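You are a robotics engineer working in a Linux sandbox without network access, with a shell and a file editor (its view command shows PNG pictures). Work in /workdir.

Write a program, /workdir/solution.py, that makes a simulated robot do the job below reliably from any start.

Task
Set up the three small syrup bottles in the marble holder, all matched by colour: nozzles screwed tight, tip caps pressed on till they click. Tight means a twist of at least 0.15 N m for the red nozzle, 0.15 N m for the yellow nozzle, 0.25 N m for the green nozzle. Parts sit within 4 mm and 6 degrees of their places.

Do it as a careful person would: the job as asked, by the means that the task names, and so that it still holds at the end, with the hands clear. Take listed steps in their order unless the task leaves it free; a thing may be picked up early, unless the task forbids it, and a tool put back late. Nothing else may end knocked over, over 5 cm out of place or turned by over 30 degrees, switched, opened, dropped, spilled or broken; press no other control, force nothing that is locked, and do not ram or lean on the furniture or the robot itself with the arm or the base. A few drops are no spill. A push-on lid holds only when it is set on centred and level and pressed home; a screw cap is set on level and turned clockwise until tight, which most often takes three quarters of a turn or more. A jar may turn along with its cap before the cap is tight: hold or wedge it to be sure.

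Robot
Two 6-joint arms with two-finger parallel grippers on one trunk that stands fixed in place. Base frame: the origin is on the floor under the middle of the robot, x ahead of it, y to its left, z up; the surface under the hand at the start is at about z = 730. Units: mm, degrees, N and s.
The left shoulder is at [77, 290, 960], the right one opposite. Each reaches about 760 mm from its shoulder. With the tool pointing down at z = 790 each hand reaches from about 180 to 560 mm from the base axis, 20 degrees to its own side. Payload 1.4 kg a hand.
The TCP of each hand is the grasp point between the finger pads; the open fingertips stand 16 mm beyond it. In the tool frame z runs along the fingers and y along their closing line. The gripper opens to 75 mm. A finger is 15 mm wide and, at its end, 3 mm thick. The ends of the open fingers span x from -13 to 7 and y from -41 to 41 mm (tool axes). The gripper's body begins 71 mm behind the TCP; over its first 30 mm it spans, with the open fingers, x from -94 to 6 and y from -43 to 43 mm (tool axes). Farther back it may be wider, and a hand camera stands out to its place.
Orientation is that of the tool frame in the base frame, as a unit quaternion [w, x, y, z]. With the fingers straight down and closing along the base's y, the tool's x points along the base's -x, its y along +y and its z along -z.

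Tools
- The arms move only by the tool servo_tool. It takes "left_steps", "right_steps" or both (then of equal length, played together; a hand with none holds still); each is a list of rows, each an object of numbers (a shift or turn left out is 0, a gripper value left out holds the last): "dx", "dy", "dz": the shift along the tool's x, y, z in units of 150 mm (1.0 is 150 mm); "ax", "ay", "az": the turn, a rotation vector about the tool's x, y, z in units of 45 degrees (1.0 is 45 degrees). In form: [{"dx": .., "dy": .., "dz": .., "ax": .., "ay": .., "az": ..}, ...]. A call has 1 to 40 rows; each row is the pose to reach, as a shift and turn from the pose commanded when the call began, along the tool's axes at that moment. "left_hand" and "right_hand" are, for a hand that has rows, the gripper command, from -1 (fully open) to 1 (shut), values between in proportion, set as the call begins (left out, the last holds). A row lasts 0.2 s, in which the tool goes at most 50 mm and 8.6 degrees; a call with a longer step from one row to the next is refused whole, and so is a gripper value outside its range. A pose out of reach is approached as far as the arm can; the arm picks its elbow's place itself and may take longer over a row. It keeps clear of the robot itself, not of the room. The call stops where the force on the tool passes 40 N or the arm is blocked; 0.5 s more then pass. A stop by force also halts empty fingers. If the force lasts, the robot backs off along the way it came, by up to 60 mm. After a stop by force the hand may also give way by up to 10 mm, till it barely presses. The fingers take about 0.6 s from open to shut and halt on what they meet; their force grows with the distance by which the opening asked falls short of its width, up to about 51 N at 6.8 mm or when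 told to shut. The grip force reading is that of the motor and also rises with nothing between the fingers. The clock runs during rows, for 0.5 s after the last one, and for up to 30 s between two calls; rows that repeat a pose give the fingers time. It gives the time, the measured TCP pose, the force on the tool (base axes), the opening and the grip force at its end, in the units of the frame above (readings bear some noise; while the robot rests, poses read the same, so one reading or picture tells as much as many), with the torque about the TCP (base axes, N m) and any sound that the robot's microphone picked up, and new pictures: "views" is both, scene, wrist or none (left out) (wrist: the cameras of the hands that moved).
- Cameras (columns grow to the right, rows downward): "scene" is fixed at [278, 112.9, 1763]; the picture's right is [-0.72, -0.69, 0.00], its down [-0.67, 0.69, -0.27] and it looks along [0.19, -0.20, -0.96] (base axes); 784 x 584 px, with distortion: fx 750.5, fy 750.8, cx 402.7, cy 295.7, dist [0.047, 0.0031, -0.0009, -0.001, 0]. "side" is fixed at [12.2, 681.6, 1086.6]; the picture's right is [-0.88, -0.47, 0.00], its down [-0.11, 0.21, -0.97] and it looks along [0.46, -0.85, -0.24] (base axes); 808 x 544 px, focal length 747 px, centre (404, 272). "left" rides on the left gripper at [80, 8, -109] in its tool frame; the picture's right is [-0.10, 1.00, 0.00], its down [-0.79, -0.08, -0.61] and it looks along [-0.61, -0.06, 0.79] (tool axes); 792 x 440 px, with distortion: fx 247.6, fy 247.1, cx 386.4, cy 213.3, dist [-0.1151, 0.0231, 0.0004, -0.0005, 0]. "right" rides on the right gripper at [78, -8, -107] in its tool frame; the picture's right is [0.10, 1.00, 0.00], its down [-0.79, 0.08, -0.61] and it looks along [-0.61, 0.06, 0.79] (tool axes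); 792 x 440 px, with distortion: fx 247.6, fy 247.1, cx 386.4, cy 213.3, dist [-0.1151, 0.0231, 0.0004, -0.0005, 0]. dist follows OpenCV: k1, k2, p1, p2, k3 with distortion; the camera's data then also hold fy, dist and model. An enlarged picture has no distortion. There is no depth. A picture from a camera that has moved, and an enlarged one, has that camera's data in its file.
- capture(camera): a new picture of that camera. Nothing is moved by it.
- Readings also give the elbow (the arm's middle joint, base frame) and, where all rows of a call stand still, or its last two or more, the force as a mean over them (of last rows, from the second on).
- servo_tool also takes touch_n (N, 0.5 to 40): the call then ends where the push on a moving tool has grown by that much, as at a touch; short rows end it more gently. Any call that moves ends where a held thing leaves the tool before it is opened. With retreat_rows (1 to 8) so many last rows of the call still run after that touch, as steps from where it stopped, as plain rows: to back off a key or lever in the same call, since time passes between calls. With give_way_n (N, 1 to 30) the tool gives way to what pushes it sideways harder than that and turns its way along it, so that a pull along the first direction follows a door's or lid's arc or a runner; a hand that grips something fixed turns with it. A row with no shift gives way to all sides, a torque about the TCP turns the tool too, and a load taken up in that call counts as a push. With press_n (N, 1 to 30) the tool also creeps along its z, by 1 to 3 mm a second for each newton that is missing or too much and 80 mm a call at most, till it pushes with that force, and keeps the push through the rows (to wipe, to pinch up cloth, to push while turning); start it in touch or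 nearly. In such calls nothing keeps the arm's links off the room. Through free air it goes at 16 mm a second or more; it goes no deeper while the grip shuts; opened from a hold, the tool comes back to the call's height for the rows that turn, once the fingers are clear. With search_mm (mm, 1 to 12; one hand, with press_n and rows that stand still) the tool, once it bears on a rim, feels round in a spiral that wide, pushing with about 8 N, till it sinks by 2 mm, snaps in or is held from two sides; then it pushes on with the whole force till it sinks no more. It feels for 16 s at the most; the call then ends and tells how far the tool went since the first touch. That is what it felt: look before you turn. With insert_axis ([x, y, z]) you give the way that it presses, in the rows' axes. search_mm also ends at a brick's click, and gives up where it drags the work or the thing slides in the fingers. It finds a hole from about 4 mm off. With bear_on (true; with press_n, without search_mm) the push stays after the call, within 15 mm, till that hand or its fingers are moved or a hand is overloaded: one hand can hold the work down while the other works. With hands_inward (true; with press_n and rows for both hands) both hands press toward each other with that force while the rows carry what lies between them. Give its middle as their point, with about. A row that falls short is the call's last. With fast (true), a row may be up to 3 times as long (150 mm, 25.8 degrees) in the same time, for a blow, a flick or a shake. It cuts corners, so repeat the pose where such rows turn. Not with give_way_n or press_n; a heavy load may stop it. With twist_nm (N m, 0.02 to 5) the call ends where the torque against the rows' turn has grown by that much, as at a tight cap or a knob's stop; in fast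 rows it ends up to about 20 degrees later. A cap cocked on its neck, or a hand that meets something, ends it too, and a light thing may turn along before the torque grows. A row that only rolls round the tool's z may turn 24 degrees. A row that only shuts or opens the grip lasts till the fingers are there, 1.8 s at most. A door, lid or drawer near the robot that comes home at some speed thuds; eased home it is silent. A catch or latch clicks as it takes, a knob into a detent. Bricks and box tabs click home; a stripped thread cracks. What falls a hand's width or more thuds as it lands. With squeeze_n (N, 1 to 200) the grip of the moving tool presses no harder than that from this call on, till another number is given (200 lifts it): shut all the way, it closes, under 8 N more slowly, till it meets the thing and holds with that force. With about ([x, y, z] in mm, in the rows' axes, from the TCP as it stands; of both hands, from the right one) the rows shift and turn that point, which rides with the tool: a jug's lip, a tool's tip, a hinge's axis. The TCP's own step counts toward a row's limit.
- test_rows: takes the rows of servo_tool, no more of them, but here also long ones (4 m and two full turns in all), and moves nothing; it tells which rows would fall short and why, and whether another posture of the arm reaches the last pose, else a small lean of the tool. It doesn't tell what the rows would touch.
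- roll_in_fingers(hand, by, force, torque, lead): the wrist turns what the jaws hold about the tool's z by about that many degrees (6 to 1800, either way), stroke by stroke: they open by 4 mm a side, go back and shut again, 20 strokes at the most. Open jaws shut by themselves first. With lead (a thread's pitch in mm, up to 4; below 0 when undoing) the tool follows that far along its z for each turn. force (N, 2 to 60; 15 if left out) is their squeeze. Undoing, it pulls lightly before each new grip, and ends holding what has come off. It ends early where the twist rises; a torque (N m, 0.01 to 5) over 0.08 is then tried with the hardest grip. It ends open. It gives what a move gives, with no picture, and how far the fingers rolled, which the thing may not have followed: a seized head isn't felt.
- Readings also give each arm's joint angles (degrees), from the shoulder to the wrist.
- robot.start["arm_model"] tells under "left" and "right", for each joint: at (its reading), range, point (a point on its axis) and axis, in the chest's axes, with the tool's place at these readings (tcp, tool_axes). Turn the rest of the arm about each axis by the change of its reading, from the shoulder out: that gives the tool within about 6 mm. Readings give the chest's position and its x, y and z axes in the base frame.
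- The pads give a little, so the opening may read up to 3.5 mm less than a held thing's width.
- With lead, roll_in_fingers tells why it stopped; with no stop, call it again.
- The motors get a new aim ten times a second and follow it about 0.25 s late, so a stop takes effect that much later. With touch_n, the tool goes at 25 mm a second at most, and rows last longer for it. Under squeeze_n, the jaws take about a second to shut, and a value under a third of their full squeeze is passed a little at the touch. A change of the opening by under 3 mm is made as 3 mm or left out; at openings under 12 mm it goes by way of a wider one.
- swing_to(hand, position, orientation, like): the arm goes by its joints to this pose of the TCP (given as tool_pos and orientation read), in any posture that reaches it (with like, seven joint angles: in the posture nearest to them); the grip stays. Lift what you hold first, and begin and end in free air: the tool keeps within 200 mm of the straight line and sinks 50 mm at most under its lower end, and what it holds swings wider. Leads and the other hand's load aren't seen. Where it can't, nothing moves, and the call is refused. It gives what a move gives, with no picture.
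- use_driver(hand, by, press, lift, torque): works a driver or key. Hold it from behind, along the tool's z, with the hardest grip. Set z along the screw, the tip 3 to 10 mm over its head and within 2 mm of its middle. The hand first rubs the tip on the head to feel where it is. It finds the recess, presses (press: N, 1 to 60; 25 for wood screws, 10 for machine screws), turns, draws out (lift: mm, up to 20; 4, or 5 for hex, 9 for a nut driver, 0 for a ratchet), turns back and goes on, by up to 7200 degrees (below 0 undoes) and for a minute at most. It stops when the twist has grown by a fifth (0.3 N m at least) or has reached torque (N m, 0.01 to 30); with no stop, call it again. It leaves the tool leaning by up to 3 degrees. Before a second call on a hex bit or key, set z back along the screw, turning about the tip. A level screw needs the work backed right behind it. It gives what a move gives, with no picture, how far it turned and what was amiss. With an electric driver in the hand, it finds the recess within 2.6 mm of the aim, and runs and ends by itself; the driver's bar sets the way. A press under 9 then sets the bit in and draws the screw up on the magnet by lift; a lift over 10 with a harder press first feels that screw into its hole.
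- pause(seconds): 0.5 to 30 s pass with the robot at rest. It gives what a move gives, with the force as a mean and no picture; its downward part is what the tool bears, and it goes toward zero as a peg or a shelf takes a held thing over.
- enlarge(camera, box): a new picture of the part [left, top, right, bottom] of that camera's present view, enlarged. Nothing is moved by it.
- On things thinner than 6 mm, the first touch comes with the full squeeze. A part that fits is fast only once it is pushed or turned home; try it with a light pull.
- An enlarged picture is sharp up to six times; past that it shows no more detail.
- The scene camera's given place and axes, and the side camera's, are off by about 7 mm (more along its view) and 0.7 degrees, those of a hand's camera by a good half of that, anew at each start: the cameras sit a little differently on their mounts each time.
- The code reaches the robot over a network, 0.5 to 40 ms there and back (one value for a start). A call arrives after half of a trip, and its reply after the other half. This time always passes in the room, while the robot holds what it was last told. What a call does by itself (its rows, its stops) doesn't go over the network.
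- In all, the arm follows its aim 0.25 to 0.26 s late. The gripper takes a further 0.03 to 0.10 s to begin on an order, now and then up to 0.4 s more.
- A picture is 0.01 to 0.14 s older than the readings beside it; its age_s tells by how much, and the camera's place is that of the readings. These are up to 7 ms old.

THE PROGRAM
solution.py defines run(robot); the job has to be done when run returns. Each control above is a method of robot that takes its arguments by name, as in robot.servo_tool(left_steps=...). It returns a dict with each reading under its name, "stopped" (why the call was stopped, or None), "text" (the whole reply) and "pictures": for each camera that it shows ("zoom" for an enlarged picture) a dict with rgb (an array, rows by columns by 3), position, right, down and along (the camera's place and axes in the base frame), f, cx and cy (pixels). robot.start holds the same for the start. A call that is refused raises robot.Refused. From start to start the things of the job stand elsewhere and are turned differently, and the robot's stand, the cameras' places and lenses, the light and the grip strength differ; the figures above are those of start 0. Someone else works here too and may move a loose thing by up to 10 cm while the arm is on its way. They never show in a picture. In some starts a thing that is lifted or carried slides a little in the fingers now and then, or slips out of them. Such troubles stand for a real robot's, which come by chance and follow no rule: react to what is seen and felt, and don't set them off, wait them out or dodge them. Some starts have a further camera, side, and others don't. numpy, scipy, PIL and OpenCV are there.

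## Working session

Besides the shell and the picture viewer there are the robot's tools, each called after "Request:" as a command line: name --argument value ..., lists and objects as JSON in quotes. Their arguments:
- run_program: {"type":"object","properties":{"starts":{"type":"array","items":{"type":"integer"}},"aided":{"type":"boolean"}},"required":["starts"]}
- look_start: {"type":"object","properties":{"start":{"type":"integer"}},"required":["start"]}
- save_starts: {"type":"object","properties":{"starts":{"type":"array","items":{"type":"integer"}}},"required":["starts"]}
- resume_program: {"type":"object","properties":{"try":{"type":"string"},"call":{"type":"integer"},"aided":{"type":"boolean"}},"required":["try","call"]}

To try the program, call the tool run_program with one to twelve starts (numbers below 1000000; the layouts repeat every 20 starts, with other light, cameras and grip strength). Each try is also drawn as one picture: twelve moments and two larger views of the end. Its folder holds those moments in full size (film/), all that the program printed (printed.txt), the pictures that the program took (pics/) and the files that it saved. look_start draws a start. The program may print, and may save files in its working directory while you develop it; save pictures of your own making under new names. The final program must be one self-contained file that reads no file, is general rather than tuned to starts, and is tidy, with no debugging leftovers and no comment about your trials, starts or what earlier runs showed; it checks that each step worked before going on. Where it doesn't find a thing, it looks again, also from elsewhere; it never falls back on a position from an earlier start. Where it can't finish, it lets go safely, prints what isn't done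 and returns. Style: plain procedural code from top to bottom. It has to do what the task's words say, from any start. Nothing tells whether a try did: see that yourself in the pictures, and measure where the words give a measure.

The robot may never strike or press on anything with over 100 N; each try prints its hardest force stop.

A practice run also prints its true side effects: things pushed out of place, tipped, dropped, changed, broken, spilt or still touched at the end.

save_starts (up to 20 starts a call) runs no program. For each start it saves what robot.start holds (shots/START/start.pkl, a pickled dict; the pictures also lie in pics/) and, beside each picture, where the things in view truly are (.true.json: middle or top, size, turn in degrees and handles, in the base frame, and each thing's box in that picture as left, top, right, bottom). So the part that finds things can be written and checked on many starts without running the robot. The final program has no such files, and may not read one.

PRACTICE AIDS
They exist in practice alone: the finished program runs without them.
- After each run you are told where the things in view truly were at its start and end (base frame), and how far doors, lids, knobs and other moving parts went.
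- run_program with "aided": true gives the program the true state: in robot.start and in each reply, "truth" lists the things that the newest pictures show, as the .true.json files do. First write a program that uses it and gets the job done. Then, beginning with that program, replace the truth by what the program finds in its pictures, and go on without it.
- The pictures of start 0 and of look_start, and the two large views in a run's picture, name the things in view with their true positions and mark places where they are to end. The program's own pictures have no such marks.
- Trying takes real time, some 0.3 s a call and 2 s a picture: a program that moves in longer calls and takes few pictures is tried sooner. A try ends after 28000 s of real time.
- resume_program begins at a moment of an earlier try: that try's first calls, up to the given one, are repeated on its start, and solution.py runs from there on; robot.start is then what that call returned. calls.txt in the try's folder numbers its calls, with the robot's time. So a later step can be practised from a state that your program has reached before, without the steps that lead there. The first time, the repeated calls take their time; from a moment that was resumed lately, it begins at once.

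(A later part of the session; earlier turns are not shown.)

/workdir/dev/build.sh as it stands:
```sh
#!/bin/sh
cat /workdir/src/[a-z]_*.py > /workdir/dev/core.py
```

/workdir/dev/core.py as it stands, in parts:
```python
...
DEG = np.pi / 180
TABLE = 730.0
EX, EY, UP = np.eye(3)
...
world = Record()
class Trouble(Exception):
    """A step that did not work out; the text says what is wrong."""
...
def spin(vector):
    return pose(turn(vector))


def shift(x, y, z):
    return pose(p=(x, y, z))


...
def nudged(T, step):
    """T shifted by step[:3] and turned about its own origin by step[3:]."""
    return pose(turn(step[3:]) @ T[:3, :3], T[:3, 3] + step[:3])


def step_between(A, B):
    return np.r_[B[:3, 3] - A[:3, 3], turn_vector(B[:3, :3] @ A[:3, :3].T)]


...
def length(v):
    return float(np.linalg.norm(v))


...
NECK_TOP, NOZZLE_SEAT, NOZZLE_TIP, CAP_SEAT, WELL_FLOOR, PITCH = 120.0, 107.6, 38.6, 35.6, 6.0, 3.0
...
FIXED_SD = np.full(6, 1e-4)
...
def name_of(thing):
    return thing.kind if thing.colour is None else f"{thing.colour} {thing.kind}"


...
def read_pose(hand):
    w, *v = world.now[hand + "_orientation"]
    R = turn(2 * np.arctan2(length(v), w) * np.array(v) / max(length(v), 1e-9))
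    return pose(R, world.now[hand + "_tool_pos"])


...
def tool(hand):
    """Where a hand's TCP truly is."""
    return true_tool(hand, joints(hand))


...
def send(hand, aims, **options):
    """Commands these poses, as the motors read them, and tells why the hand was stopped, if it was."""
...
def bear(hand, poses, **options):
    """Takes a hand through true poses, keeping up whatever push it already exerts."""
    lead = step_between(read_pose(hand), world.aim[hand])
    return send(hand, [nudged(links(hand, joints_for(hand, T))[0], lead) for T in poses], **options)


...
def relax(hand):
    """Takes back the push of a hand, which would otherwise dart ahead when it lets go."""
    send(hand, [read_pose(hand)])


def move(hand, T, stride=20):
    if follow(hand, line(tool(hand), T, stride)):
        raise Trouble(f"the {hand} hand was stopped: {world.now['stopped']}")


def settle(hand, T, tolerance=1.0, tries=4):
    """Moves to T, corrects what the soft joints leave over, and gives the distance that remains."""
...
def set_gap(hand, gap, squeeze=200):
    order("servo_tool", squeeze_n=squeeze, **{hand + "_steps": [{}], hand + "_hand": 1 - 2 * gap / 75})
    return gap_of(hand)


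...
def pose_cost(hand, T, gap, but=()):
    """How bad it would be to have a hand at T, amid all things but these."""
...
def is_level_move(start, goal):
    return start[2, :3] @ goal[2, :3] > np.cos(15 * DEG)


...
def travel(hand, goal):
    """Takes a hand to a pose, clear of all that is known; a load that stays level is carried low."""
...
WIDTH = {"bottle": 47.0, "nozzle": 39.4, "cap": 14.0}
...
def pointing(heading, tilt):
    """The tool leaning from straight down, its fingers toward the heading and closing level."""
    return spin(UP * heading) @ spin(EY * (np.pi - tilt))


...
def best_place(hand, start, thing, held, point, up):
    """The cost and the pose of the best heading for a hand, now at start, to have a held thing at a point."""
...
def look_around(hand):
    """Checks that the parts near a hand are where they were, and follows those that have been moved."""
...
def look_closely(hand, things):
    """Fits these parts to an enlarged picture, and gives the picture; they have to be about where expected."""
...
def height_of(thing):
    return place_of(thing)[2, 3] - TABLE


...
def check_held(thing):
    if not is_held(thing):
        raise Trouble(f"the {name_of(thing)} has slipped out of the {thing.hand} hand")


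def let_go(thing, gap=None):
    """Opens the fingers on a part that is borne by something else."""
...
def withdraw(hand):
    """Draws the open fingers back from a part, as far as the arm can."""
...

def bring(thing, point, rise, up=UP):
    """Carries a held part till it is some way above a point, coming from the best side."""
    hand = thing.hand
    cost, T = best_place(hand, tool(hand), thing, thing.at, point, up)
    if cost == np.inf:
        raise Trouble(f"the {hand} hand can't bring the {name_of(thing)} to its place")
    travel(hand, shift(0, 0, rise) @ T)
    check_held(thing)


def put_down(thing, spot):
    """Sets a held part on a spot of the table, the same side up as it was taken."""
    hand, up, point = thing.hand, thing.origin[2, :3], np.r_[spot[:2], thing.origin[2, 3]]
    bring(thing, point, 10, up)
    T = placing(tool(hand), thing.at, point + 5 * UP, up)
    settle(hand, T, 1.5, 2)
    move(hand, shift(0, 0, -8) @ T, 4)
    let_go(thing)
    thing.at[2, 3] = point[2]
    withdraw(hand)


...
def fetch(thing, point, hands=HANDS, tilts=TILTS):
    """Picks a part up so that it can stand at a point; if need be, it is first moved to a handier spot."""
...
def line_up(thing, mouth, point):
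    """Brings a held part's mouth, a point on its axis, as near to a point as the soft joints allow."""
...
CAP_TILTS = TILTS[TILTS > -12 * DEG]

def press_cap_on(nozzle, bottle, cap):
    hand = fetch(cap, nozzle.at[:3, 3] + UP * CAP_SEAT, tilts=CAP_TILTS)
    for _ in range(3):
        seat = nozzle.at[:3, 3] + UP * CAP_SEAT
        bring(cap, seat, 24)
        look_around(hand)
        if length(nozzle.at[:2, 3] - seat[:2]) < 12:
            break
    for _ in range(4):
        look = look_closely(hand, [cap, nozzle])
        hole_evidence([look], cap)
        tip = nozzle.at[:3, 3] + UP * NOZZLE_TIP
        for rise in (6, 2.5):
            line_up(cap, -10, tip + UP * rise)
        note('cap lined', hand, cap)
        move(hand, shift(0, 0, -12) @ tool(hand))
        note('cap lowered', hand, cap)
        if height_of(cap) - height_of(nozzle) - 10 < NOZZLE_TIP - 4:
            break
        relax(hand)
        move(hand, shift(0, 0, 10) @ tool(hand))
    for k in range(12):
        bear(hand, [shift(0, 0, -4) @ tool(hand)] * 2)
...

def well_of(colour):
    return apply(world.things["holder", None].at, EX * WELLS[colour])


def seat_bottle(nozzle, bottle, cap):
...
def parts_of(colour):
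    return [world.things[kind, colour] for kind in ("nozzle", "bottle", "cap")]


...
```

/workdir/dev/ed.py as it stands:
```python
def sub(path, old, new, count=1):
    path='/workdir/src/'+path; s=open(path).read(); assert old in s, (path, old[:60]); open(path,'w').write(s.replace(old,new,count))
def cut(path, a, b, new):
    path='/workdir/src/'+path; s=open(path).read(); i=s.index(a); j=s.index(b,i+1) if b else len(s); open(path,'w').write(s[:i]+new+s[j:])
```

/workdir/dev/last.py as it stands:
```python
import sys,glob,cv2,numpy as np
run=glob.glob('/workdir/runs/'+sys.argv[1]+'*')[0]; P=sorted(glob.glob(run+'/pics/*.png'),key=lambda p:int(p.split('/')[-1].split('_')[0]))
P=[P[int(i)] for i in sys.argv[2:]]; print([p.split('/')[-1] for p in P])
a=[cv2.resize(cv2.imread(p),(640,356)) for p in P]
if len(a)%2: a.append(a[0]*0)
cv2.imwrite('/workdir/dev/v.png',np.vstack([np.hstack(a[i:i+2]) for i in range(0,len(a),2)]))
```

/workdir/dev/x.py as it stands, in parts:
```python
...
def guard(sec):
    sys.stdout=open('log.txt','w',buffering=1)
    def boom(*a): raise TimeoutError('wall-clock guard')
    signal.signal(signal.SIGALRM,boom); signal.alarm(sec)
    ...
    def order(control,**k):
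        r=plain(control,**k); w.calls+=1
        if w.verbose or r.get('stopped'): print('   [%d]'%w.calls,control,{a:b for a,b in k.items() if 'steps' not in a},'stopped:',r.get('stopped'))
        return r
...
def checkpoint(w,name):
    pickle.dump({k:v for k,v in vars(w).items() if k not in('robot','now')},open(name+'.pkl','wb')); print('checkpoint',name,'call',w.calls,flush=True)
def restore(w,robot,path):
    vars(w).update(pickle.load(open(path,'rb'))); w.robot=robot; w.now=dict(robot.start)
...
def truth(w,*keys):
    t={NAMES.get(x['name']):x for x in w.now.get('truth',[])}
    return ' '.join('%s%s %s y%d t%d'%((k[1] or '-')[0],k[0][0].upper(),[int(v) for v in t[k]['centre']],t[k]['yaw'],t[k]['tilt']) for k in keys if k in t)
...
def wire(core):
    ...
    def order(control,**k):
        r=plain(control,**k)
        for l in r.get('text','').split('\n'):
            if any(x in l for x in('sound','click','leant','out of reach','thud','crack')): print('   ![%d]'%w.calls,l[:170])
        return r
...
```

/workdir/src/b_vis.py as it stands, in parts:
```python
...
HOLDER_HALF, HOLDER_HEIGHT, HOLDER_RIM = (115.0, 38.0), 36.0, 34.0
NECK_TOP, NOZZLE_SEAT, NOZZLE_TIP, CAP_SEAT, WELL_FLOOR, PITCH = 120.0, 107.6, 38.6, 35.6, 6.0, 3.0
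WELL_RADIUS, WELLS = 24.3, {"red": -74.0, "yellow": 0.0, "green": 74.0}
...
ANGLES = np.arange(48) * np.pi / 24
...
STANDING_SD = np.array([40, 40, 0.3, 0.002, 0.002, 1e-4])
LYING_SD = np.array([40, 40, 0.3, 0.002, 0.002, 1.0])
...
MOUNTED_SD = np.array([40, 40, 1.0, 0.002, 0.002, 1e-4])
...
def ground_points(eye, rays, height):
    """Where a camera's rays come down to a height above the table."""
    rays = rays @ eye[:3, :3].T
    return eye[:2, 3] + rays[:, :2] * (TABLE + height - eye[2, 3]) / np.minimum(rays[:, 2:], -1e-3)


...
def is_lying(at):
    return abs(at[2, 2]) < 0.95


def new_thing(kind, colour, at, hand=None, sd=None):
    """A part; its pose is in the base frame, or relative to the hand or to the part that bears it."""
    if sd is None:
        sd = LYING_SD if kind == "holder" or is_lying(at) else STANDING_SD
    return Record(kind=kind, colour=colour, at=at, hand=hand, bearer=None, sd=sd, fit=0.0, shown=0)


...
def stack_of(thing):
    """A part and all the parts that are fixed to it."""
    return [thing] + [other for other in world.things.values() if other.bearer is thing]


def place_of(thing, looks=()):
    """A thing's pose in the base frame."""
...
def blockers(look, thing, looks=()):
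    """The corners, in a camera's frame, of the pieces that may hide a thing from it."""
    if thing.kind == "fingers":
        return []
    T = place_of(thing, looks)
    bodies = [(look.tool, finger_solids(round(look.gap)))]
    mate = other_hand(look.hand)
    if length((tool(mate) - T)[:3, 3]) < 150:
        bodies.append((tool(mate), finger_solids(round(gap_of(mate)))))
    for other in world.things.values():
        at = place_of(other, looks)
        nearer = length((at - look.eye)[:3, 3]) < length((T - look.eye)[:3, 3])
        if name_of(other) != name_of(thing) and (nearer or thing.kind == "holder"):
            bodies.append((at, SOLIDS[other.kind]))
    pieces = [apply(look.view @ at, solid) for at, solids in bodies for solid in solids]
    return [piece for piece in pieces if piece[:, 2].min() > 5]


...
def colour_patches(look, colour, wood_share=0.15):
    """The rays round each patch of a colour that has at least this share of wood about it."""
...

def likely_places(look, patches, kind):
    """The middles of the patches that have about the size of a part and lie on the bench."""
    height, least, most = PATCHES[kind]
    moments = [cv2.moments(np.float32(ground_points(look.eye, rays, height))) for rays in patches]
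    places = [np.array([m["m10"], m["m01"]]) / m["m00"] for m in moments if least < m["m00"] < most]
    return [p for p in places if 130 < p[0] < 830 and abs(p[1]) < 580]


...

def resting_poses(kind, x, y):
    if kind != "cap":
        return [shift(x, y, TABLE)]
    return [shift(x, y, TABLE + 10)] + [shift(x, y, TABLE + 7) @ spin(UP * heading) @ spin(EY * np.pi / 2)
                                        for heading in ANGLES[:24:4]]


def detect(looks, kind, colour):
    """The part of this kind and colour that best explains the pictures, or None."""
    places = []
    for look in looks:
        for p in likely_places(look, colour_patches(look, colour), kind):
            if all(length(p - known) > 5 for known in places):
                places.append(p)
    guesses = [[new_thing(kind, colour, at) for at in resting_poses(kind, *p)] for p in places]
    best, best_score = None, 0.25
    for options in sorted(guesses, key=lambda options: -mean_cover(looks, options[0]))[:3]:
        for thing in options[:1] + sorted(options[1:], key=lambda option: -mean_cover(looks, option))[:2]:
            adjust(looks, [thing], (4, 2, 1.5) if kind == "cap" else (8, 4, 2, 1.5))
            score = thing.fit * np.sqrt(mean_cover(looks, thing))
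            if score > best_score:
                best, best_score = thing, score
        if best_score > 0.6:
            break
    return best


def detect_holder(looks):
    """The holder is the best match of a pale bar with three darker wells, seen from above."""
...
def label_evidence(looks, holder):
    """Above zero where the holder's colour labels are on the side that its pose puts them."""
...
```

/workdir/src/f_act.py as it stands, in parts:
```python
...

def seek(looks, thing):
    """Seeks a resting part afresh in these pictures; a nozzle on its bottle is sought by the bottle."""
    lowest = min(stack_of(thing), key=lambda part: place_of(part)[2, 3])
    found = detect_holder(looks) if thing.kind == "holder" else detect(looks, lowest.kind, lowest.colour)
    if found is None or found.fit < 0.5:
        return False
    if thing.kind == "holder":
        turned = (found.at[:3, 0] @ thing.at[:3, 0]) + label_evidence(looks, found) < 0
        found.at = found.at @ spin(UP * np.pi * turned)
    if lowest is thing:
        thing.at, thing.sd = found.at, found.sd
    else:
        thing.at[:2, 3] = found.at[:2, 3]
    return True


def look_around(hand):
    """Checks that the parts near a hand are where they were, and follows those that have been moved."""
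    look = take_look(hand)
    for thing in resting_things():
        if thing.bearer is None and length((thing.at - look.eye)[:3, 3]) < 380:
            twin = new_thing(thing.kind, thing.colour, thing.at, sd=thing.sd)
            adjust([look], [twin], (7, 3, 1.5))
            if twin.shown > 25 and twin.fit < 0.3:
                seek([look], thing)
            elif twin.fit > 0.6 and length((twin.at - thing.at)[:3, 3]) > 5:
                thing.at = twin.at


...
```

View /workdir/dev/v.png

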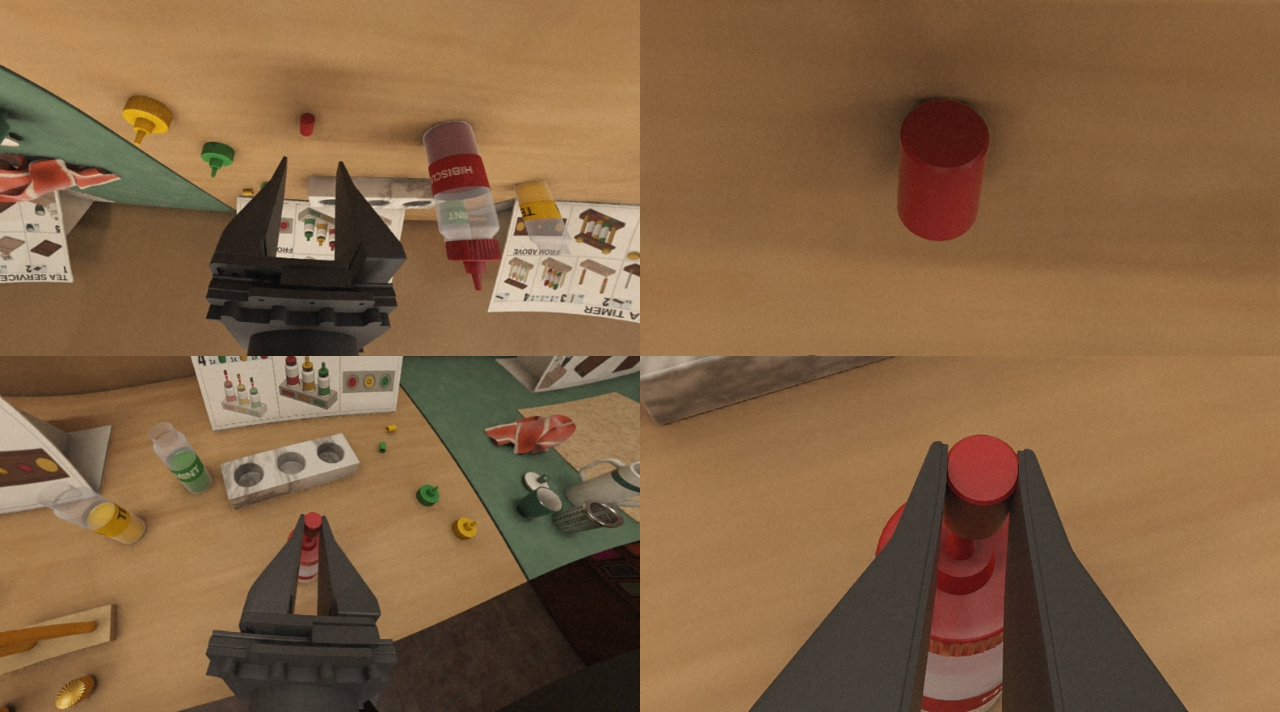

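```bash
cd /workdir && cat > /tmp/e.py <<'EOF'
import sys; sys.path.insert(0,'/workdir/dev')
from ed import *
cut('g_job.py','def press_cap_on','def well_of','''def sight_nozzle(cap, nozzle):
    """Holds a cap behind and beside its nozzle, where the shut fingers hide neither, and measures both."""
    hand = cap.hand
    for _ in range(3):
        seat = nozzle.at[:3, 3] + UP * CAP_SEAT
        T = place_for(cap, seat)
        across, back = T[:3, 1], np.cross(T[:3, 1], UP)
        options = [shift(*35 * back + side * across + 22 * UP) @ T for side in (-40, 40)]
        T = min(options, key=lambda option: pose_cost(hand, option, WIDTH["cap"]))
        if length((T - tool(hand))[:3, 3]) < 70 and is_level_move(tool(hand), T):
            move(hand, T)
        else:
            travel(hand, T)
        check_held(cap)
        look_around(hand)
        if length(nozzle.at[:2, 3] - seat[:2]) < 12:
            return look_closely(hand, [cap, nozzle])
    raise Trouble(f"the {nozzle.colour} bottle keeps changing its place")


def press_cap_on(nozzle, bottle, cap):
    hand = fetch(cap, nozzle.at[:3, 3] + UP * CAP_SEAT, tilts=CAP_TILTS)
    note('fetched', hand, cap)
    for _ in range(4):
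        sight_nozzle(cap, nozzle)
        tip = nozzle.at[:3, 3] + UP * NOZZLE_TIP
        for rise in (7, 2.5):
            line_up(cap, -10, tip + UP * rise)
        note('cap lined', hand, cap)
        move(hand, shift(0, 0, -12) @ tool(hand))
        note('cap lowered', hand, cap)
        if height_of(cap) - height_of(nozzle) - 10 < NOZZLE_TIP - 4:
            break
        relax(hand)
        move(hand, shift(0, 0, 10) @ tool(hand))
    for k in range(12):
        bear(hand, [shift(0, 0, -4) @ tool(hand)] * 2)
        note('press', hand, cap)
        if 'click' in world.now['text'] or world.now[hand + '_wrist_force'][2] > 30:
            print(world.now['text'])
            break
    let_go(cap, 30)
    cap.bearer, cap.at, cap.sd = nozzle, shift(0, 0, CAP_SEAT), FIXED_SD
    withdraw(hand)


''')
cut('f_act.py','def bring','def put_down','''def place_for(thing, point, up=UP):
    """The best pose in which the hand that holds a part has it at a point."""
    cost, T = best_place(thing.hand, tool(thing.hand), thing, thing.at, point, up)
    if cost == np.inf:
        raise Trouble(f"the {thing.hand} hand can't bring the {name_of(thing)} to its place")
    return T


def bring(thing, point, rise, up=UP):
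    """Carries a held part till it is some way above a point, coming from the best side."""
    travel(thing.hand, shift(0, 0, rise) @ place_for(thing, point, up))
    check_held(thing)


''')
EOF
python /tmp/e.py && sh dev/build.sh && cat > solution.py <<'EOF'
import sys; sys.path.insert(0,'/workdir/dev')
from x import *
import core; wire(core)
from core import *
def run(robot):
    guard(1200); restore(world,robot,'/workdir/runs/014_start2/c2.pkl'); world.calls=156
    world.setbacks,world.bad_grips,world.tight=0,[],set()
    plain=core.note
    def note(tag,h,t):
        plain(tag,h,t)
        if tag in('fetched','cap lined'): checkpoint(world,tag.replace(' ','_'))
    core.note=note
    core.press_cap_on(*parts_of('red')); checkpoint(world,'c3')
    core.seat_bottle(*parts_of('red')); checkpoint(world,'c4')
    order('capture',camera='scene'); print(truth(world,*[(k,'red') for k in ('nozzle','bottle','cap')],('holder',None)))
EOF
```

```text
(no output)
```

Request:
resume_program --try "014_start2" --call 156 --aided true

```text
start 2: the program ran to its end; ended at 412 s after 100 calls; force stops 0; side effects: none; picture: runs/020_start2/film.png
truly, at the start (base frame, mm): syrup holder middle [565.0, 0.0, 748.0], turned 95.0 degrees; small hibiscus syrup bottle middle [426.0, 118.0, 790.0], turned 60.0 degrees; small tea syrup bottle middle [526.0, 290.0, 790.0], turned -151.0 degrees; small mint syrup bottle middle [592.0, 169.0, 790.0], turned 98.0 degrees; red nozzle middle [423.0, -166.0, 749.0], turned 61.0 degrees; red tip cap middle [312.0, -287.0, 737.0], turned 177.0 degrees; yellow nozzle middle [378.0, -274.0, 749.0], turned -163.0 degrees; yellow tip cap middle [636.0, -243.0, 737.0], turned -83.0 degrees; green nozzle middle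 [458.0, -235.0, 749.0], turned -47.0 degrees; green tip cap middle [587.0, -197.0, 737.0], turned -28.0 degrees; timer pillar middle [384.0, 405.0, 787.0], turned -90.0 degrees; timer pillar middle [384.0, 335.0, 787.0], turned -90.0 degrees; thumb nut middle [312.0, 420.0, 738.0], turned -90.0 degrees; thumb nut middle [312.0, 345.0, 738.0], turned -90.0 degrees; peg board middle [384.0, 370.0, 747.0], turned -90.0 degrees; little cup middle [377.0, -455.0, 755.0], turned -90.0 degrees
truly, at the end (base frame, mm): syrup holder middle [565.0, 0.0, 748.0], turned 95.0 degrees; small hibiscus syrup bottle middle [573.0, -74.0, 798.0], turned 12.0 degrees; small tea syrup bottle middle [526.0, 290.0, 790.0], turned -151.0 degrees; small mint syrup bottle middle [592.0, 169.0, 790.0], turned 98.0 degrees; red nozzle middle [573.0, -74.0, 865.0], turned -25.0 degrees; red tip cap middle [573.0, -74.0, 882.0], turned 161.0 degrees; yellow nozzle middle [378.0, -274.0, 749.0], turned -163.0 degrees; yellow tip cap middle [636.0, -243.0, 737.0], turned -83.0 degrees; green nozzle middle [458.0, -235.0, 749.0], turned -47.0 degrees; green tip cap middle [587.0, -197.0, 737.0], turned -28.0 degrees; timer pillar middle [384.0, 405.0, 787.0], turned -90.0 degrees; thumb nut middle [312.0, 420.0, 738.0], turned -90.0 degrees; timer pillar middle [384.0, 335.0, 787.0], turned -90.0 degrees; thumb nut middle [312.0, 345.0, 738.0], turned -90.0 degrees; leaflet middle [800.0, -81.0, 863.0], turned -93.0 degrees; peg board middle [384.0, 370.0, 747.0], turned -90.0 degrees
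```

```bash
cd /workdir && tail -n +21 runs/020_start2/log.txt; python dev/last.py 020_start2 -7 -6 -4 -2
```

```text
 [178-187 t330 cpu0.9] take red cap [389.8  26.1 873.2] True -> True 
  *[187] fetched q7 35 red cap [ 375.8 -119.8  743.2] tilt 89.6 F [ 0.4 -0.2 -1.6] Mz -0.02 gap 12.6 rN [393, 23, 857] y-62 t0 rC [388, -118, 746] y-94 t92
checkpoint fetched call 187
 [187-189 t340 cpu0.1] travel right [353.5  74.6 895.5] -> None 
 [190-191 t340 cpu0.1] look_closely right ['red cap', 'red nozzle'] -> ok red cap fit 0.70/14 [362.3  73.6 896.1] red nozzle fit 0.98/56 [386.3  25.  837.8] | rC [371, 72, 891] y124 t3 rN [393, 23, 857] y-62 t0
 [191-196 t345 cpu0.0] line_up red cap -10 [386.3  25.  883.4] -> None err [ 0.2 -0.2  0.4]
 [196-205 t351 cpu0.0] line_up red cap -10 [386.3  25.  878.9] -> None err [ 0.  -0.4  2.7]
  *[205] cap lined q7 -98 red cap [386.3  25.4 886.2] tilt 0.7 F [-0.4  1.1 -0.5] Mz 0.00 gap 12.6 rN [393, 25, 857] y-62 t1 rC [393, 26, 881] y125 t7
checkpoint cap_lined call 205
  *[206] cap lowered q7 -98 red cap [387.   27.7 879.2] tilt 0.6 F [ 1.1 -0.9  1.6] Mz 0.00 gap 12.6 rN [393, 28, 857] y-62 t1 rC [394, 28, 875] y125 t7
  *[207] press q7 -98 red cap [387.9  28.2 879.3] tilt 1.0 F [0.2 1.1 1.9] Mz 0.04 gap 12.6 rN [394, 28, 857] y-62 t1 rC [395, 28, 875] y125 t6
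  *[208] press q7 -98 red cap [388.5  28.3 879.1] tilt 1.1 F [-0.3 -1.   2.2] Mz 0.04 gap 12.6 rN [395, 28, 857] y-62 t1 rC [396, 28, 875] y125 t6
  *[209] press q7 -98 red cap [388.9  29.1 878.6] tilt 1.9 F [-1.1 -3.5  4.1] Mz 0.00 gap 12.6 rN [396, 28, 857] y-62 t1 rC [397, 29, 875] y125 t5
  *[210] press q7 -98 red cap [390.   29.5 878.4] tilt 2.6 F [-0.3 -1.3  3.5] Mz -0.02 gap 12.6 rN [397, 29, 858] y-62 t2 rC [398, 29, 875] y124 t4
  *[211] press q7 -98 red cap [391.2  29.9 877.9] tilt 3.4 F [ 0.  -1.3  4.2] Mz -0.01 gap 12.6 rN [398, 29, 858] y-62 t2 rC [399, 29, 875] y124 t4
  *[212] press q7 -98 red cap [391.9  30.4 877.6] tilt 4.1 F [-0.9 -1.4  5.7] Mz -0.02 gap 12.6 rN [399, 30, 858] y-62 t3 rC [400, 30, 875] y124 t3
  *[213] press q7 -98 red cap [392.5  30.7 877.1] tilt 4.7 F [-1.2 -1.9  6.5] Mz 0.01 gap 12.6 rN [399, 30, 858] y-62 t3 rC [400, 30, 875] y124 t3
  *[214] press q7 -97 red cap [393.4  30.4 876.2] tilt 5.1 F [-1.4  0.2  7.4] Mz -0.02 gap 12.6 rN [400, 30, 858] y-62 t4 rC [401, 30, 875] y124 t3
  *[215] press q7 -98 red cap [393.1  31.  876.2] tilt 5.6 F [-1.8 -1.2  8.3] Mz 0.02 gap 12.6 rN [401, 30, 858] y-62 t4 rC [401, 30, 875] y124 t2
  *[216] press q7 -97 red cap [393.6  31.1 875.9] tilt 6.2 F [-1.8 -1.2  9. ] Mz 0.00 gap 12.6 rN [401, 30, 858] y-62 t4 rC [402, 30, 875] y124 t3
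  *[217] press q7 -98 red cap [394.4  31.2 875.5] tilt 6.8 F [-1.8 -1.1  8.7] Mz 0.00 gap 12.6 rN [402, 30, 858] y-62 t4 rC [402, 30, 875] y124 t3
  *[218] press q7 -98 red cap [395.2  31.  875.3] tilt 7.9 F [-2.3 -0.6  9.6] Mz -0.03 gap 12.6 rN [402, 30, 858] y-62 t4 rC [403, 30, 875] y124 t3
[156-221 t366 cpu3.9] press_cap_on red nozzle red bottle red cap -> None 
checkpoint c3 call 221
  [221-221 t366 cpu1.8] best_grip red nozzle [559.7 -73.3 843.3] True -> right cost 12 head -0 tilt 25 
  [222-224 t379 cpu0.3] travel right [362.4  25.  900.7] -> None 
  [225-225 t379 cpu1.8] best_grip red nozzle [559.7 -73.3 843.3] True -> right cost 12 head -0 tilt 25 
  [226-227 t383 cpu0.0] travel right [372.6  35.  900.4] -> None 
  [228-229 t383 cpu0.0] look_closely right ['red nozzle'] -> ok red nozzle fit 1.00/51 [396.3  34.7 838. ] | rN [402, 36, 857] y-62 t0
 [221-235 t388 cpu4.1] take red nozzle [559.7 -73.3 843.3] -> True 
 [235-236 t395 cpu0.4] travel right [557.5 -73.3 903. ] -> None 
 [237-237 t395 cpu0.2] seek [1] holder -> True 
 [237-238 t398 cpu0.2] travel right [567.8 -73.4 903.6] -> None 
 [239-240 t398 cpu0.1] look_closely right ['red nozzle', 'red bottle', 'holder'] -> ok red nozzle fit 1.00/24 [568.2 -73.1 887.1] red bottle fit 0.81/72 [568.3 -72.9 779.5] holder fit 0.78/107 [562.9   0.8 731. ] | rN [572, -71, 904] y-25 t0 rB [572, -72, 837] y11 t0 -H [565, 0, 748] y95 t0
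 [240-241 t399 cpu0.0] line_up red nozzle -107.6 [569.3 -72.9 773.7] -> None err [ 0.1 -0.4 -0.9]
 [241-250 t406 cpu0.0] line_up red nozzle -107.6 [569.3 -72.9 769.7] -> None err [3.1 1.3 6.1]
  *[250] over well q7 -11 red bottle [566.2 -74.2 763.6] tilt 0.0 F [ 2.7  1.7 -0.6] Mz -0.02 gap 38.0 rB [571, -74, 821] y12 t0 rN [571, -74, 888] y-25 t0
  *[251] in well q7 -11 red bottle [565.8 -74.1 745.5] tilt 0.1 F [-5.6 -2.4 -2. ] Mz 0.01 gap 38.0 rB [572, -74, 803] y12 t0 rN [572, -74, 870] y-25 t0
  *[252] on floor q7 -11 red bottle [567.6 -73.4 739.1] tilt 0.7 F [-2.4 -1.1  4. ] Mz 0.02 gap 38.0 rB [572, -74, 798] y12 t0 rN [572, -74, 865] y-25 t0
[221-255 t412 cpu5.3] seat_bottle red nozzle red bottle red cap -> None 
checkpoint c4 call 255
rN [573, -74, 865] y-25 t0 rB [573, -74, 798] y12 t0 rC [573, -74, 882] y161 t0 -H [565, 0, 748] y95 t0
['262_right.png', '265_right.png', '274_right.png', '277_zoom.png']
```

View /workdir/dev/v.png

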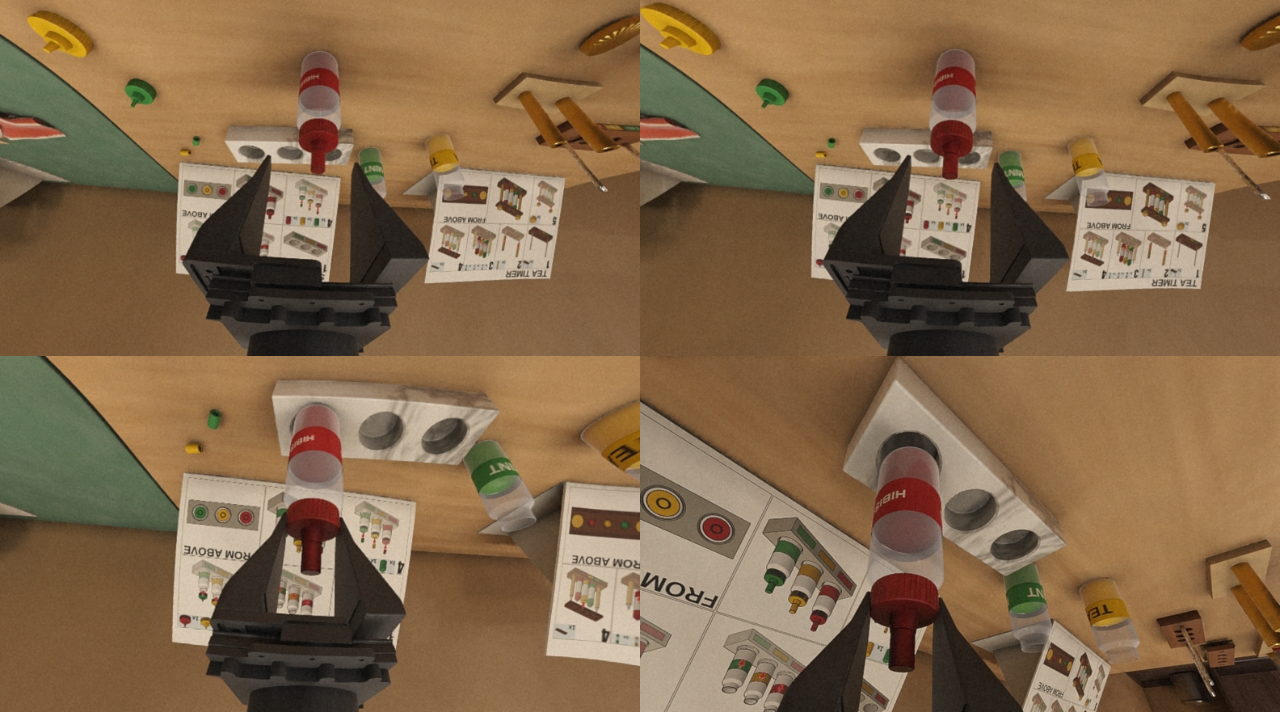

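```bash
cd /workdir
cat > solution.py <<'EOF'
import sys; sys.path.insert(0,'/workdir/dev')
from x import *
import core; wire(core)
from core import *
def run(robot):
    guard(600); restore(world,robot,'/workdir/runs/020_start2/cap_lined.pkl'); world.calls=205
    nozzle,bottle,cap=parts_of('red'); hand=cap.hand
    T=shift(0,0,-8)@tool(hand)
    move(hand,shift(0,0,-4)@T)
    for k in range(22):
        e=step_between(tool(hand),T); e[2]=-5
        world.aim[hand]
        send(hand,[nudged(world.aim[hand],e)]*2)
        note('press',hand,cap)
        if 'click' in world.now['text'] or world.now[hand+'_wrist_force'][2]>33:
            print(world.now['text']); break
    print(step_between(read_pose(hand),world.aim[hand]))
    order('capture',camera=hand)
    let_go(cap,30)
    print(truth(world,*[(k,'red') for k in ('nozzle','bottle','cap')]))
EOF
```

```text
(no output)
```

Request:
resume_program --try "020_start2" --call 205 --aided true

```text
start 2: the program ran to its end; ended at 374 s after 26 calls; force stops 0; side effects: none; picture: runs/021_start2/film.png
truly, at the start (base frame, mm): syrup holder middle [565.0, 0.0, 748.0], turned 95.0 degrees; small hibiscus syrup bottle middle [426.0, 118.0, 790.0], turned 60.0 degrees; small tea syrup bottle middle [526.0, 290.0, 790.0], turned -151.0 degrees; small mint syrup bottle middle [592.0, 169.0, 790.0], turned 98.0 degrees; red nozzle middle [423.0, -166.0, 749.0], turned 61.0 degrees; red tip cap middle [312.0, -287.0, 737.0], turned 177.0 degrees; yellow nozzle middle [378.0, -274.0, 749.0], turned -163.0 degrees; yellow tip cap middle [636.0, -243.0, 737.0], turned -83.0 degrees; green nozzle middle [458.0, -235.0, 749.0], turned -47.0 degrees; green tip cap middle [587.0, -197.0,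 737.0], turned -28.0 degrees; timer pillar middle [384.0, 405.0, 787.0], turned -90.0 degrees; timer pillar middle [384.0, 335.0, 787.0], turned -90.0 degrees; thumb nut middle [312.0, 420.0, 738.0], turned -90.0 degrees; thumb nut middle [312.0, 345.0, 738.0], turned -90.0 degrees; peg board middle [384.0, 370.0, 747.0], turned -90.0 degrees; little cup middle [377.0, -455.0, 755.0], turned -90.0 degrees
truly, at the end (base frame, mm): syrup holder middle [565.0, 0.0, 748.0], turned 95.0 degrees; small hibiscus syrup bottle middle [393.0, 26.0, 790.0], turned -25.0 degrees; small tea syrup bottle middle [526.0, 290.0, 790.0], turned -151.0 degrees; small mint syrup bottle middle [592.0, 169.0, 790.0], turned 98.0 degrees; red nozzle middle [393.0, 26.0, 857.0], turned -62.0 degrees; red tip cap middle [393.0, 26.0, 874.0], turned 124.0 degrees; yellow nozzle middle [378.0, -274.0, 749.0], turned -163.0 degrees; yellow tip cap middle [636.0, -243.0, 737.0], turned -83.0 degrees; green nozzle middle [458.0, -235.0, 749.0], turned -47.0 degrees; green tip cap middle [587.0, -197.0, 737.0], turned -28.0 degrees; timer pillar middle [384.0, 405.0, 787.0], turned -90.0 degrees; thumb nut middle [312.0, 420.0, 738.0], turned -90.0 degrees; timer pillar middle [384.0, 335.0, 787.0], turned -90.0 degrees; thumb nut middle [312.0, 345.0, 738.0], turned -90.0 degrees; peg board middle [384.0, 370.0, 747.0], turned -90.0 degrees; timer base middle [452.0, 570.0, 793.0], turned -90.0 degrees
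```

```bash
cd /workdir && cat runs/021_start2/log.txt
```

```text
  *[207] press q7 -98 red cap [387.7  26.9 879.2] tilt 0.7 F [-0.4  0.2  2.4] Mz 0.02 gap 12.6 rN [394, 27, 857] y-61 t1 rC [394, 27, 875] y125 t6
  *[208] press q7 -98 red cap [387.9  26.1 878.7] tilt 0.4 F [ 0.  -0.7  2.7] Mz 0.00 gap 12.6 rN [394, 26, 857] y-61 t0 rC [395, 26, 875] y124 t6
  *[209] press q7 -98 red cap [387.4  26.8 878.4] tilt 0.7 F [-0.9 -0.1  3.9] Mz 0.03 gap 12.6 rN [394, 26, 857] y-61 t1 rC [395, 26, 875] y124 t5
  *[210] press q7 -98 red cap [388.1  26.3 877.5] tilt 0.5 F [-0.3 -0.1  4.1] Mz 0.03 gap 12.6 rN [394, 26, 857] y-61 t1 rC [395, 26, 875] y124 t5
  *[211] press q7 -98 red cap [388.   26.  876.6] tilt 0.3 F [-1.  -0.4  5.9] Mz 0.00 gap 12.6 rN [394, 26, 857] y-61 t0 rC [395, 26, 875] y124 t5
  *[212] press q7 -98 red cap [388.   26.2 875.5] tilt 0.1 F [-0.5  0.4  5.8] Mz 0.01 gap 12.6 rN [394, 26, 857] y-61 t0 rC [395, 26, 874] y124 t6
  *[213] press q7 -98 red cap [388.   26.5 875.3] tilt 0.2 F [-1.4  0.3  6.5] Mz -0.01 gap 12.6 rN [394, 26, 857] y-61 t0 rC [395, 26, 874] y124 t5
  *[214] press q7 -98 red cap [388.   26.5 875. ] tilt 0.1 F [-1.3 -0.4  7.4] Mz 0.01 gap 12.6 rN [394, 26, 857] y-61 t0 rC [395, 26, 874] y124 t5
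  *[215] press q7 -98 red cap [388.   26.7 874.6] tilt 0.2 F [-1.8  0.8  9.5] Mz -0.02 gap 12.6 rN [394, 26, 857] y-61 t1 rC [395, 26, 874] y124 t5
  *[216] press q7 -98 red cap [387.8  26.7 874.3] tilt 0.2 F [-0.6 -0.1  8.9] Mz -0.03 gap 12.6 rN [394, 26, 857] y-61 t1 rC [395, 26, 874] y124 t5
  *[217] press q7 -98 red cap [387.8  26.5 874. ] tilt 0.3 F [-2.1 -1.  10.7] Mz 0.02 gap 12.6 rN [394, 26, 857] y-61 t1 rC [395, 26, 874] y124 t5
  *[218] press q7 -98 red cap [388.   27.  873.4] tilt 0.4 F [-2.  -1.7 12. ] Mz 0.03 gap 12.6 rN [395, 26, 857] y-62 t1 rC [396, 26, 874] y124 t5
  *[219] press q7 -98 red cap [389.8  26.9 873.4] tilt 0.5 F [-1.2  0.3 12.9] Mz 0.03 gap 12.6 rN [397, 26, 857] y-62 t1 rC [398, 26, 874] y124 t5
  *[220] press q7 -98 red cap [389.4  26.8 872.9] tilt 0.5 F [-1.2 -0.4 14.4] Mz 0.03 gap 12.6 rN [396, 26, 857] y-62 t1 rC [397, 25, 874] y124 t5
  *[221] press q7 -98 red cap [388.6  26.8 872.9] tilt 0.5 F [-2.1 -0.5 15.9] Mz 0.02 gap 12.6 rN [396, 25, 857] y-62 t1 rC [397, 25, 874] y124 t5
  *[222] press q7 -98 red cap [388.8  27.2 872.5] tilt 0.5 F [-0.8 -0.5 15.3] Mz -0.01 gap 12.6 rN [396, 26, 857] y-62 t1 rC [397, 25, 874] y124 t5
  *[223] press q7 -98 red cap [388.6  27.2 872. ] tilt 0.4 F [-1.  -0.1 15.1] Mz -0.01 gap 12.6 rN [396, 26, 857] y-62 t1 rC [397, 26, 874] y124 t5
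  *[224] press q7 -98 red cap [388.6  27.7 871.7] tilt 0.5 F [-2.8  0.  17.5] Mz -0.01 gap 12.6 rN [396, 26, 857] y-62 t1 rC [397, 26, 874] y124 t4
  *[225] press q7 -98 red cap [388.4  27.6 871.2] tilt 0.4 F [-1.7  0.4 18. ] Mz 0.01 gap 12.6 rN [396, 26, 857] y-62 t1 rC [397, 26, 874] y124 t4
  *[226] press q7 -98 red cap [388.5  27.5 870.9] tilt 0.4 F [-2.8 -0.3 19.5] Mz -0.03 gap 12.6 rN [396, 26, 857] y-62 t1 rC [397, 26, 874] y124 t4
  *[227] press q7 -98 red cap [389.2  27.1 870.6] tilt 0.3 F [-1.9 -0.2 20.3] Mz -0.04 gap 12.6 rN [397, 26, 857] y-62 t1 rC [398, 26, 874] y124 t4
  *[228] press q7 -98 red cap [388.9  27.3 870. ] tilt 0.3 F [-3.  -0.6 22.9] Mz -0.05 gap 12.6 rN [397, 26, 857] y-62 t1 rC [398, 25, 874] y124 t4
[ -33.88  -28.74 -105.96   -0.08    0.38    0.01]
rN [393, 26, 857] y-62 t0 rB [393, 26, 790] y-25 t0 rC [393, 26, 874] y124 t0
```

```bash
cd /workdir && grep -rh -i "sound\|click\|thud\|heard" runs/*/log.txt runs/*/printed.txt 2>/dev/null | cut -c1-200 | sort | uniq -c | sort -rn | head; tail -5 runs/021_start2/calls.txt | cut -c1-200; ls runs/021_start2
cat > solution.py <<'EOF'
import sys; sys.path.insert(0,'/workdir/dev')
from x import *
import core; wire(core)
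from core import *
def run(robot):
    guard(600); restore(world,robot,'/workdir/runs/020_start2/c3.pkl'); world.calls=221
    nozzle,bottle,cap=parts_of('red'); hand='right'
    set_gap(hand,30)
    def over(z): return shift(*nozzle.at[:3,3]+UP*z)@pointing(50*DEG,0)@shift(-1,0,-13.85)
    core.travel(hand,over(45.6+25))
    look_around(hand)
    core.look_closely(hand,[nozzle])
    set_gap(hand,3)
    settle(hand,over(45.6+6),0.8)
    T=over(45.6)
    checkpoint(world,'over')
    move(hand,T)
    for k in range(22):
        e=step_between(tool(hand),T); e[2]=-4
        send(hand,[nudged(world.aim[hand],e)]*2)
        print(step_between(T,tool(hand))*np.repeat((1,57.3),3),world.now[hand+'_wrist_force'],truth(world,*[(k,'red') for k in ('nozzle','cap')]))
        if 'click' in world.now['text'] or world.now[hand+'_wrist_force'][2]>36:
            break
    print(world.now['text']); print(world.now.keys())
    print(step_between(read_pose(hand),world.aim[hand]))
    order('capture',camera=hand)
    relax(hand); move(hand,over(70))
    print(truth(world,*[(k,'red') for k in ('nozzle','bottle','cap')]))
EOF
```

```text
227 371.1 s servo_tool
228 372.0 s servo_tool
229 372.0 s capture
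230 373.2 s servo_tool
231 373.9 s servo_tool
calls.txt
film
film.png
log.txt
pics
printed.txt
solution.py
```

Request:
resume_program --try "020_start2" --call 221 --aided true

```text
start 2: the program crashed; ended at 377 s after 5 calls; force stops 0; side effects: none; picture: runs/022_start2/film.png
truly, at the start (base frame, mm): syrup holder middle [565.0, 0.0, 748.0], turned 95.0 degrees; small hibiscus syrup bottle middle [426.0, 118.0, 790.0], turned 60.0 degrees; small tea syrup bottle middle [526.0, 290.0, 790.0], turned -151.0 degrees; small mint syrup bottle middle [592.0, 169.0, 790.0], turned 98.0 degrees; red nozzle middle [423.0, -166.0, 749.0], turned 61.0 degrees; red tip cap middle [312.0, -287.0, 737.0], turned 177.0 degrees; yellow nozzle middle [378.0, -274.0, 749.0], turned -163.0 degrees; yellow tip cap middle [636.0, -243.0, 737.0], turned -83.0 degrees; green nozzle middle [458.0, -235.0, 749.0], turned -47.0 degrees; green tip cap middle [587.0, -197.0, 737.0], turned -28.0 degrees; timer pillar middle [384.0, 405.0, 787.0], turned -90.0 degrees; timer pillar middle [384.0, 335.0, 787.0], turned -90.0 degrees; thumb nut middle [312.0, 420.0, 738.0], turned -90.0 degrees; thumb nut middle [312.0, 345.0, 738.0], turned -90.0 degrees; peg board middle [384.0, 370.0, 747.0], turned -90.0 degrees; little cup middle [377.0, -455.0, 755.0], turned -90.0 degrees
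truly, at the end (base frame, mm): syrup holder middle [565.0, 0.0, 748.0], turned 95.0 degrees; small hibiscus syrup bottle middle [402.0, 36.0, 790.0], turned -26.0 degrees; small tea syrup bottle middle [526.0, 290.0, 790.0], turned -151.0 degrees; small mint syrup bottle middle [592.0, 169.0, 790.0], turned 98.0 degrees; red nozzle middle [402.0, 36.0, 857.0], turned -62.0 degrees; red tip cap middle [402.0, 36.0, 874.0], turned 124.0 degrees; yellow nozzle middle [378.0, -274.0, 749.0], turned -163.0 degrees; yellow tip cap middle [636.0, -243.0, 737.0], turned -83.0 degrees; green nozzle middle [458.0, -235.0, 749.0], turned -47.0 degrees; green tip cap middle [587.0, -197.0, 737.0], turned -28.0 degrees; timer pillar middle [384.0, 405.0, 787.0], turned -90.0 degrees; thumb nut middle [312.0, 420.0, 738.0], turned -90.0 degrees; timer pillar middle [384.0, 335.0, 787.0], turned -90.0 degrees; thumb nut middle [312.0, 345.0, 738.0], turned -90.0 degrees; peg board middle [384.0, 370.0, 747.0], turned -90.0 degrees; timer base middle [452.0, 570.0, 793.0], turned -90.0 degrees
Traceback (most recent call last):
  File "solution.py", line 12, in run
    core.look_closely(hand,[nozzle])
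    ~~~~~~~~~~~~~~~~~^^^^^^^^^^^^^^^
  File "/workdir/dev/x.py", line 39, in g
    try: r=f(*a,**k); return r
           ~^^^^^^^^
  File "/workdir/dev/core.py", line 1347, in look_closely
    raise Trouble(f"the {name_of(min(things, key=lambda thing: thing.fit))} isn't seen where it should be")
core.Trouble: the red nozzle isn't seen where it should be
```

```bash
cd /workdir && cat runs/022_start2/log.txt
```

```text
[222-224 t376 cpu0.5] travel right [386.9  25.7 922.3] -> None 
[225-225 t376 cpu0.2] seek [1] holder -> True 
[225-225 t376 cpu0.1] seek [1] red nozzle -> False 
[225-226 t376 cpu0.1] look_closely right ['red nozzle'] -> RAISED red nozzle fit 0.27/51 [386.3  25.  837.8] | rN [402, 36, 857] y-62 t0
```

```bash
cd /workdir && python dev/last.py 022_start2 -2 -1
```

```text
['264_right.png', '265_zoom.png']
```

View /workdir/dev/v.png

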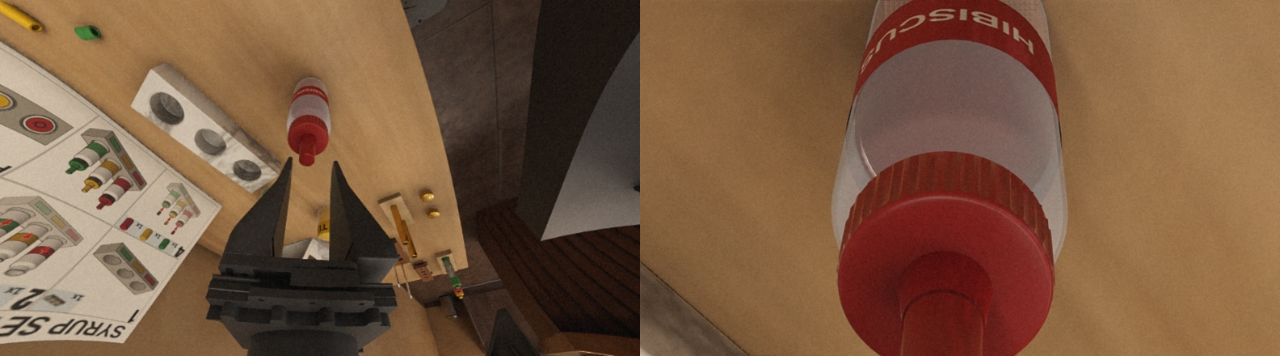

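```bash
cd /workdir && cat > /tmp/e.py <<'EOF'
import sys; sys.path.insert(0,'/workdir/dev')
from ed import *
sub('b_vis.py','''def likely_places(look, patches, kind):''','''def likely_places(look, patches, kind, base=0.0):''')
sub('b_vis.py','ground_points(look.eye, rays, height))) for','ground_points(look.eye, rays, base + height))) for')
cut('b_vis.py','def resting_poses','    best, best_score = None, 0.25','''def resting_poses(kind, x, y, base):
    if kind != "cap":
        return [shift(x, y, TABLE + base)]
    return [shift(x, y, TABLE + 10)] + [shift(x, y, TABLE + 7) @ spin(UP * heading) @ spin(EY * np.pi / 2)
                                        for heading in ANGLES[:24:4]]


def detect(looks, kind, colour, base=0.0):
    """The part of this kind and colour, standing this high, that best explains the pictures, or None."""
    places = []
    for look in looks:
        patches = colour_patches(look, colour, 0 if base else 0.15)
        below = likely_places(look, patches, "bottle") if base > NOZZLE_SEAT - 5 else []
        for p in likely_places(look, patches, kind, base) + below:
            if all(length(p - known) > 5 for known in places):
                places.append(p)
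    guesses = [[new_thing(kind, colour, at) for at in resting_poses(kind, *p, base)] for p in places]
''')
sub('b_vis.py','''sd = LYING_SD if kind == "holder" or is_lying(at) else STANDING_SD''','''sd = LYING_SD if kind == "holder" or is_lying(at) else STANDING_SD if at[2, 3] < TABLE + 50 else MOUNTED_SD''')
sub('b_vis.py','''    for other in world.things.values():
        at = place_of(other, looks)
        nearer = length((at - look.eye)[:3, 3]) < length((T - look.eye)[:3, 3])
        if name_of(other) != name_of(thing) and (nearer or thing.kind == "holder"):
''','''    for other in world.things.values():
        at = place_of(other, looks)
        nearer = length((at - look.eye)[:3, 3]) < length((T - look.eye)[:3, 3])
        if other.bearer is not None and name_of(other.bearer) == name_of(thing):
            at, nearer = T @ other.at, other.kind == "cap"
        if name_of(other) != name_of(thing) and (nearer or thing.kind == "holder"):
''')
cut('f_act.py','def seek','def look_around','''def seek(looks, thing):
    """Seeks a resting part afresh in these pictures, at the height at which it was."""
    if thing.kind == "holder":
        found = detect_holder(looks)
    else:
        found = detect(looks, thing.kind, thing.colour, height_of(thing) * (len(stack_of(thing)) > 1))
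    if found is None or found.fit < 0.5:
        return False
    if thing.kind == "holder":
        turned = (found.at[:3, 0] @ thing.at[:3, 0]) + label_evidence(looks, found) < 0
        found.at = found.at @ spin(UP * np.pi * turned)
    thing.at, thing.sd = found.at, found.sd
    return True


''')
sub('b_vis.py','120.0, 107.6, 38.6, 35.6, 6.0, 3.0','120.0, 107.6, 38.6, 36.0, 8.0, 3.0')
EOF
python /tmp/e.py && sh dev/build.sh
```

```text
(no output)
```

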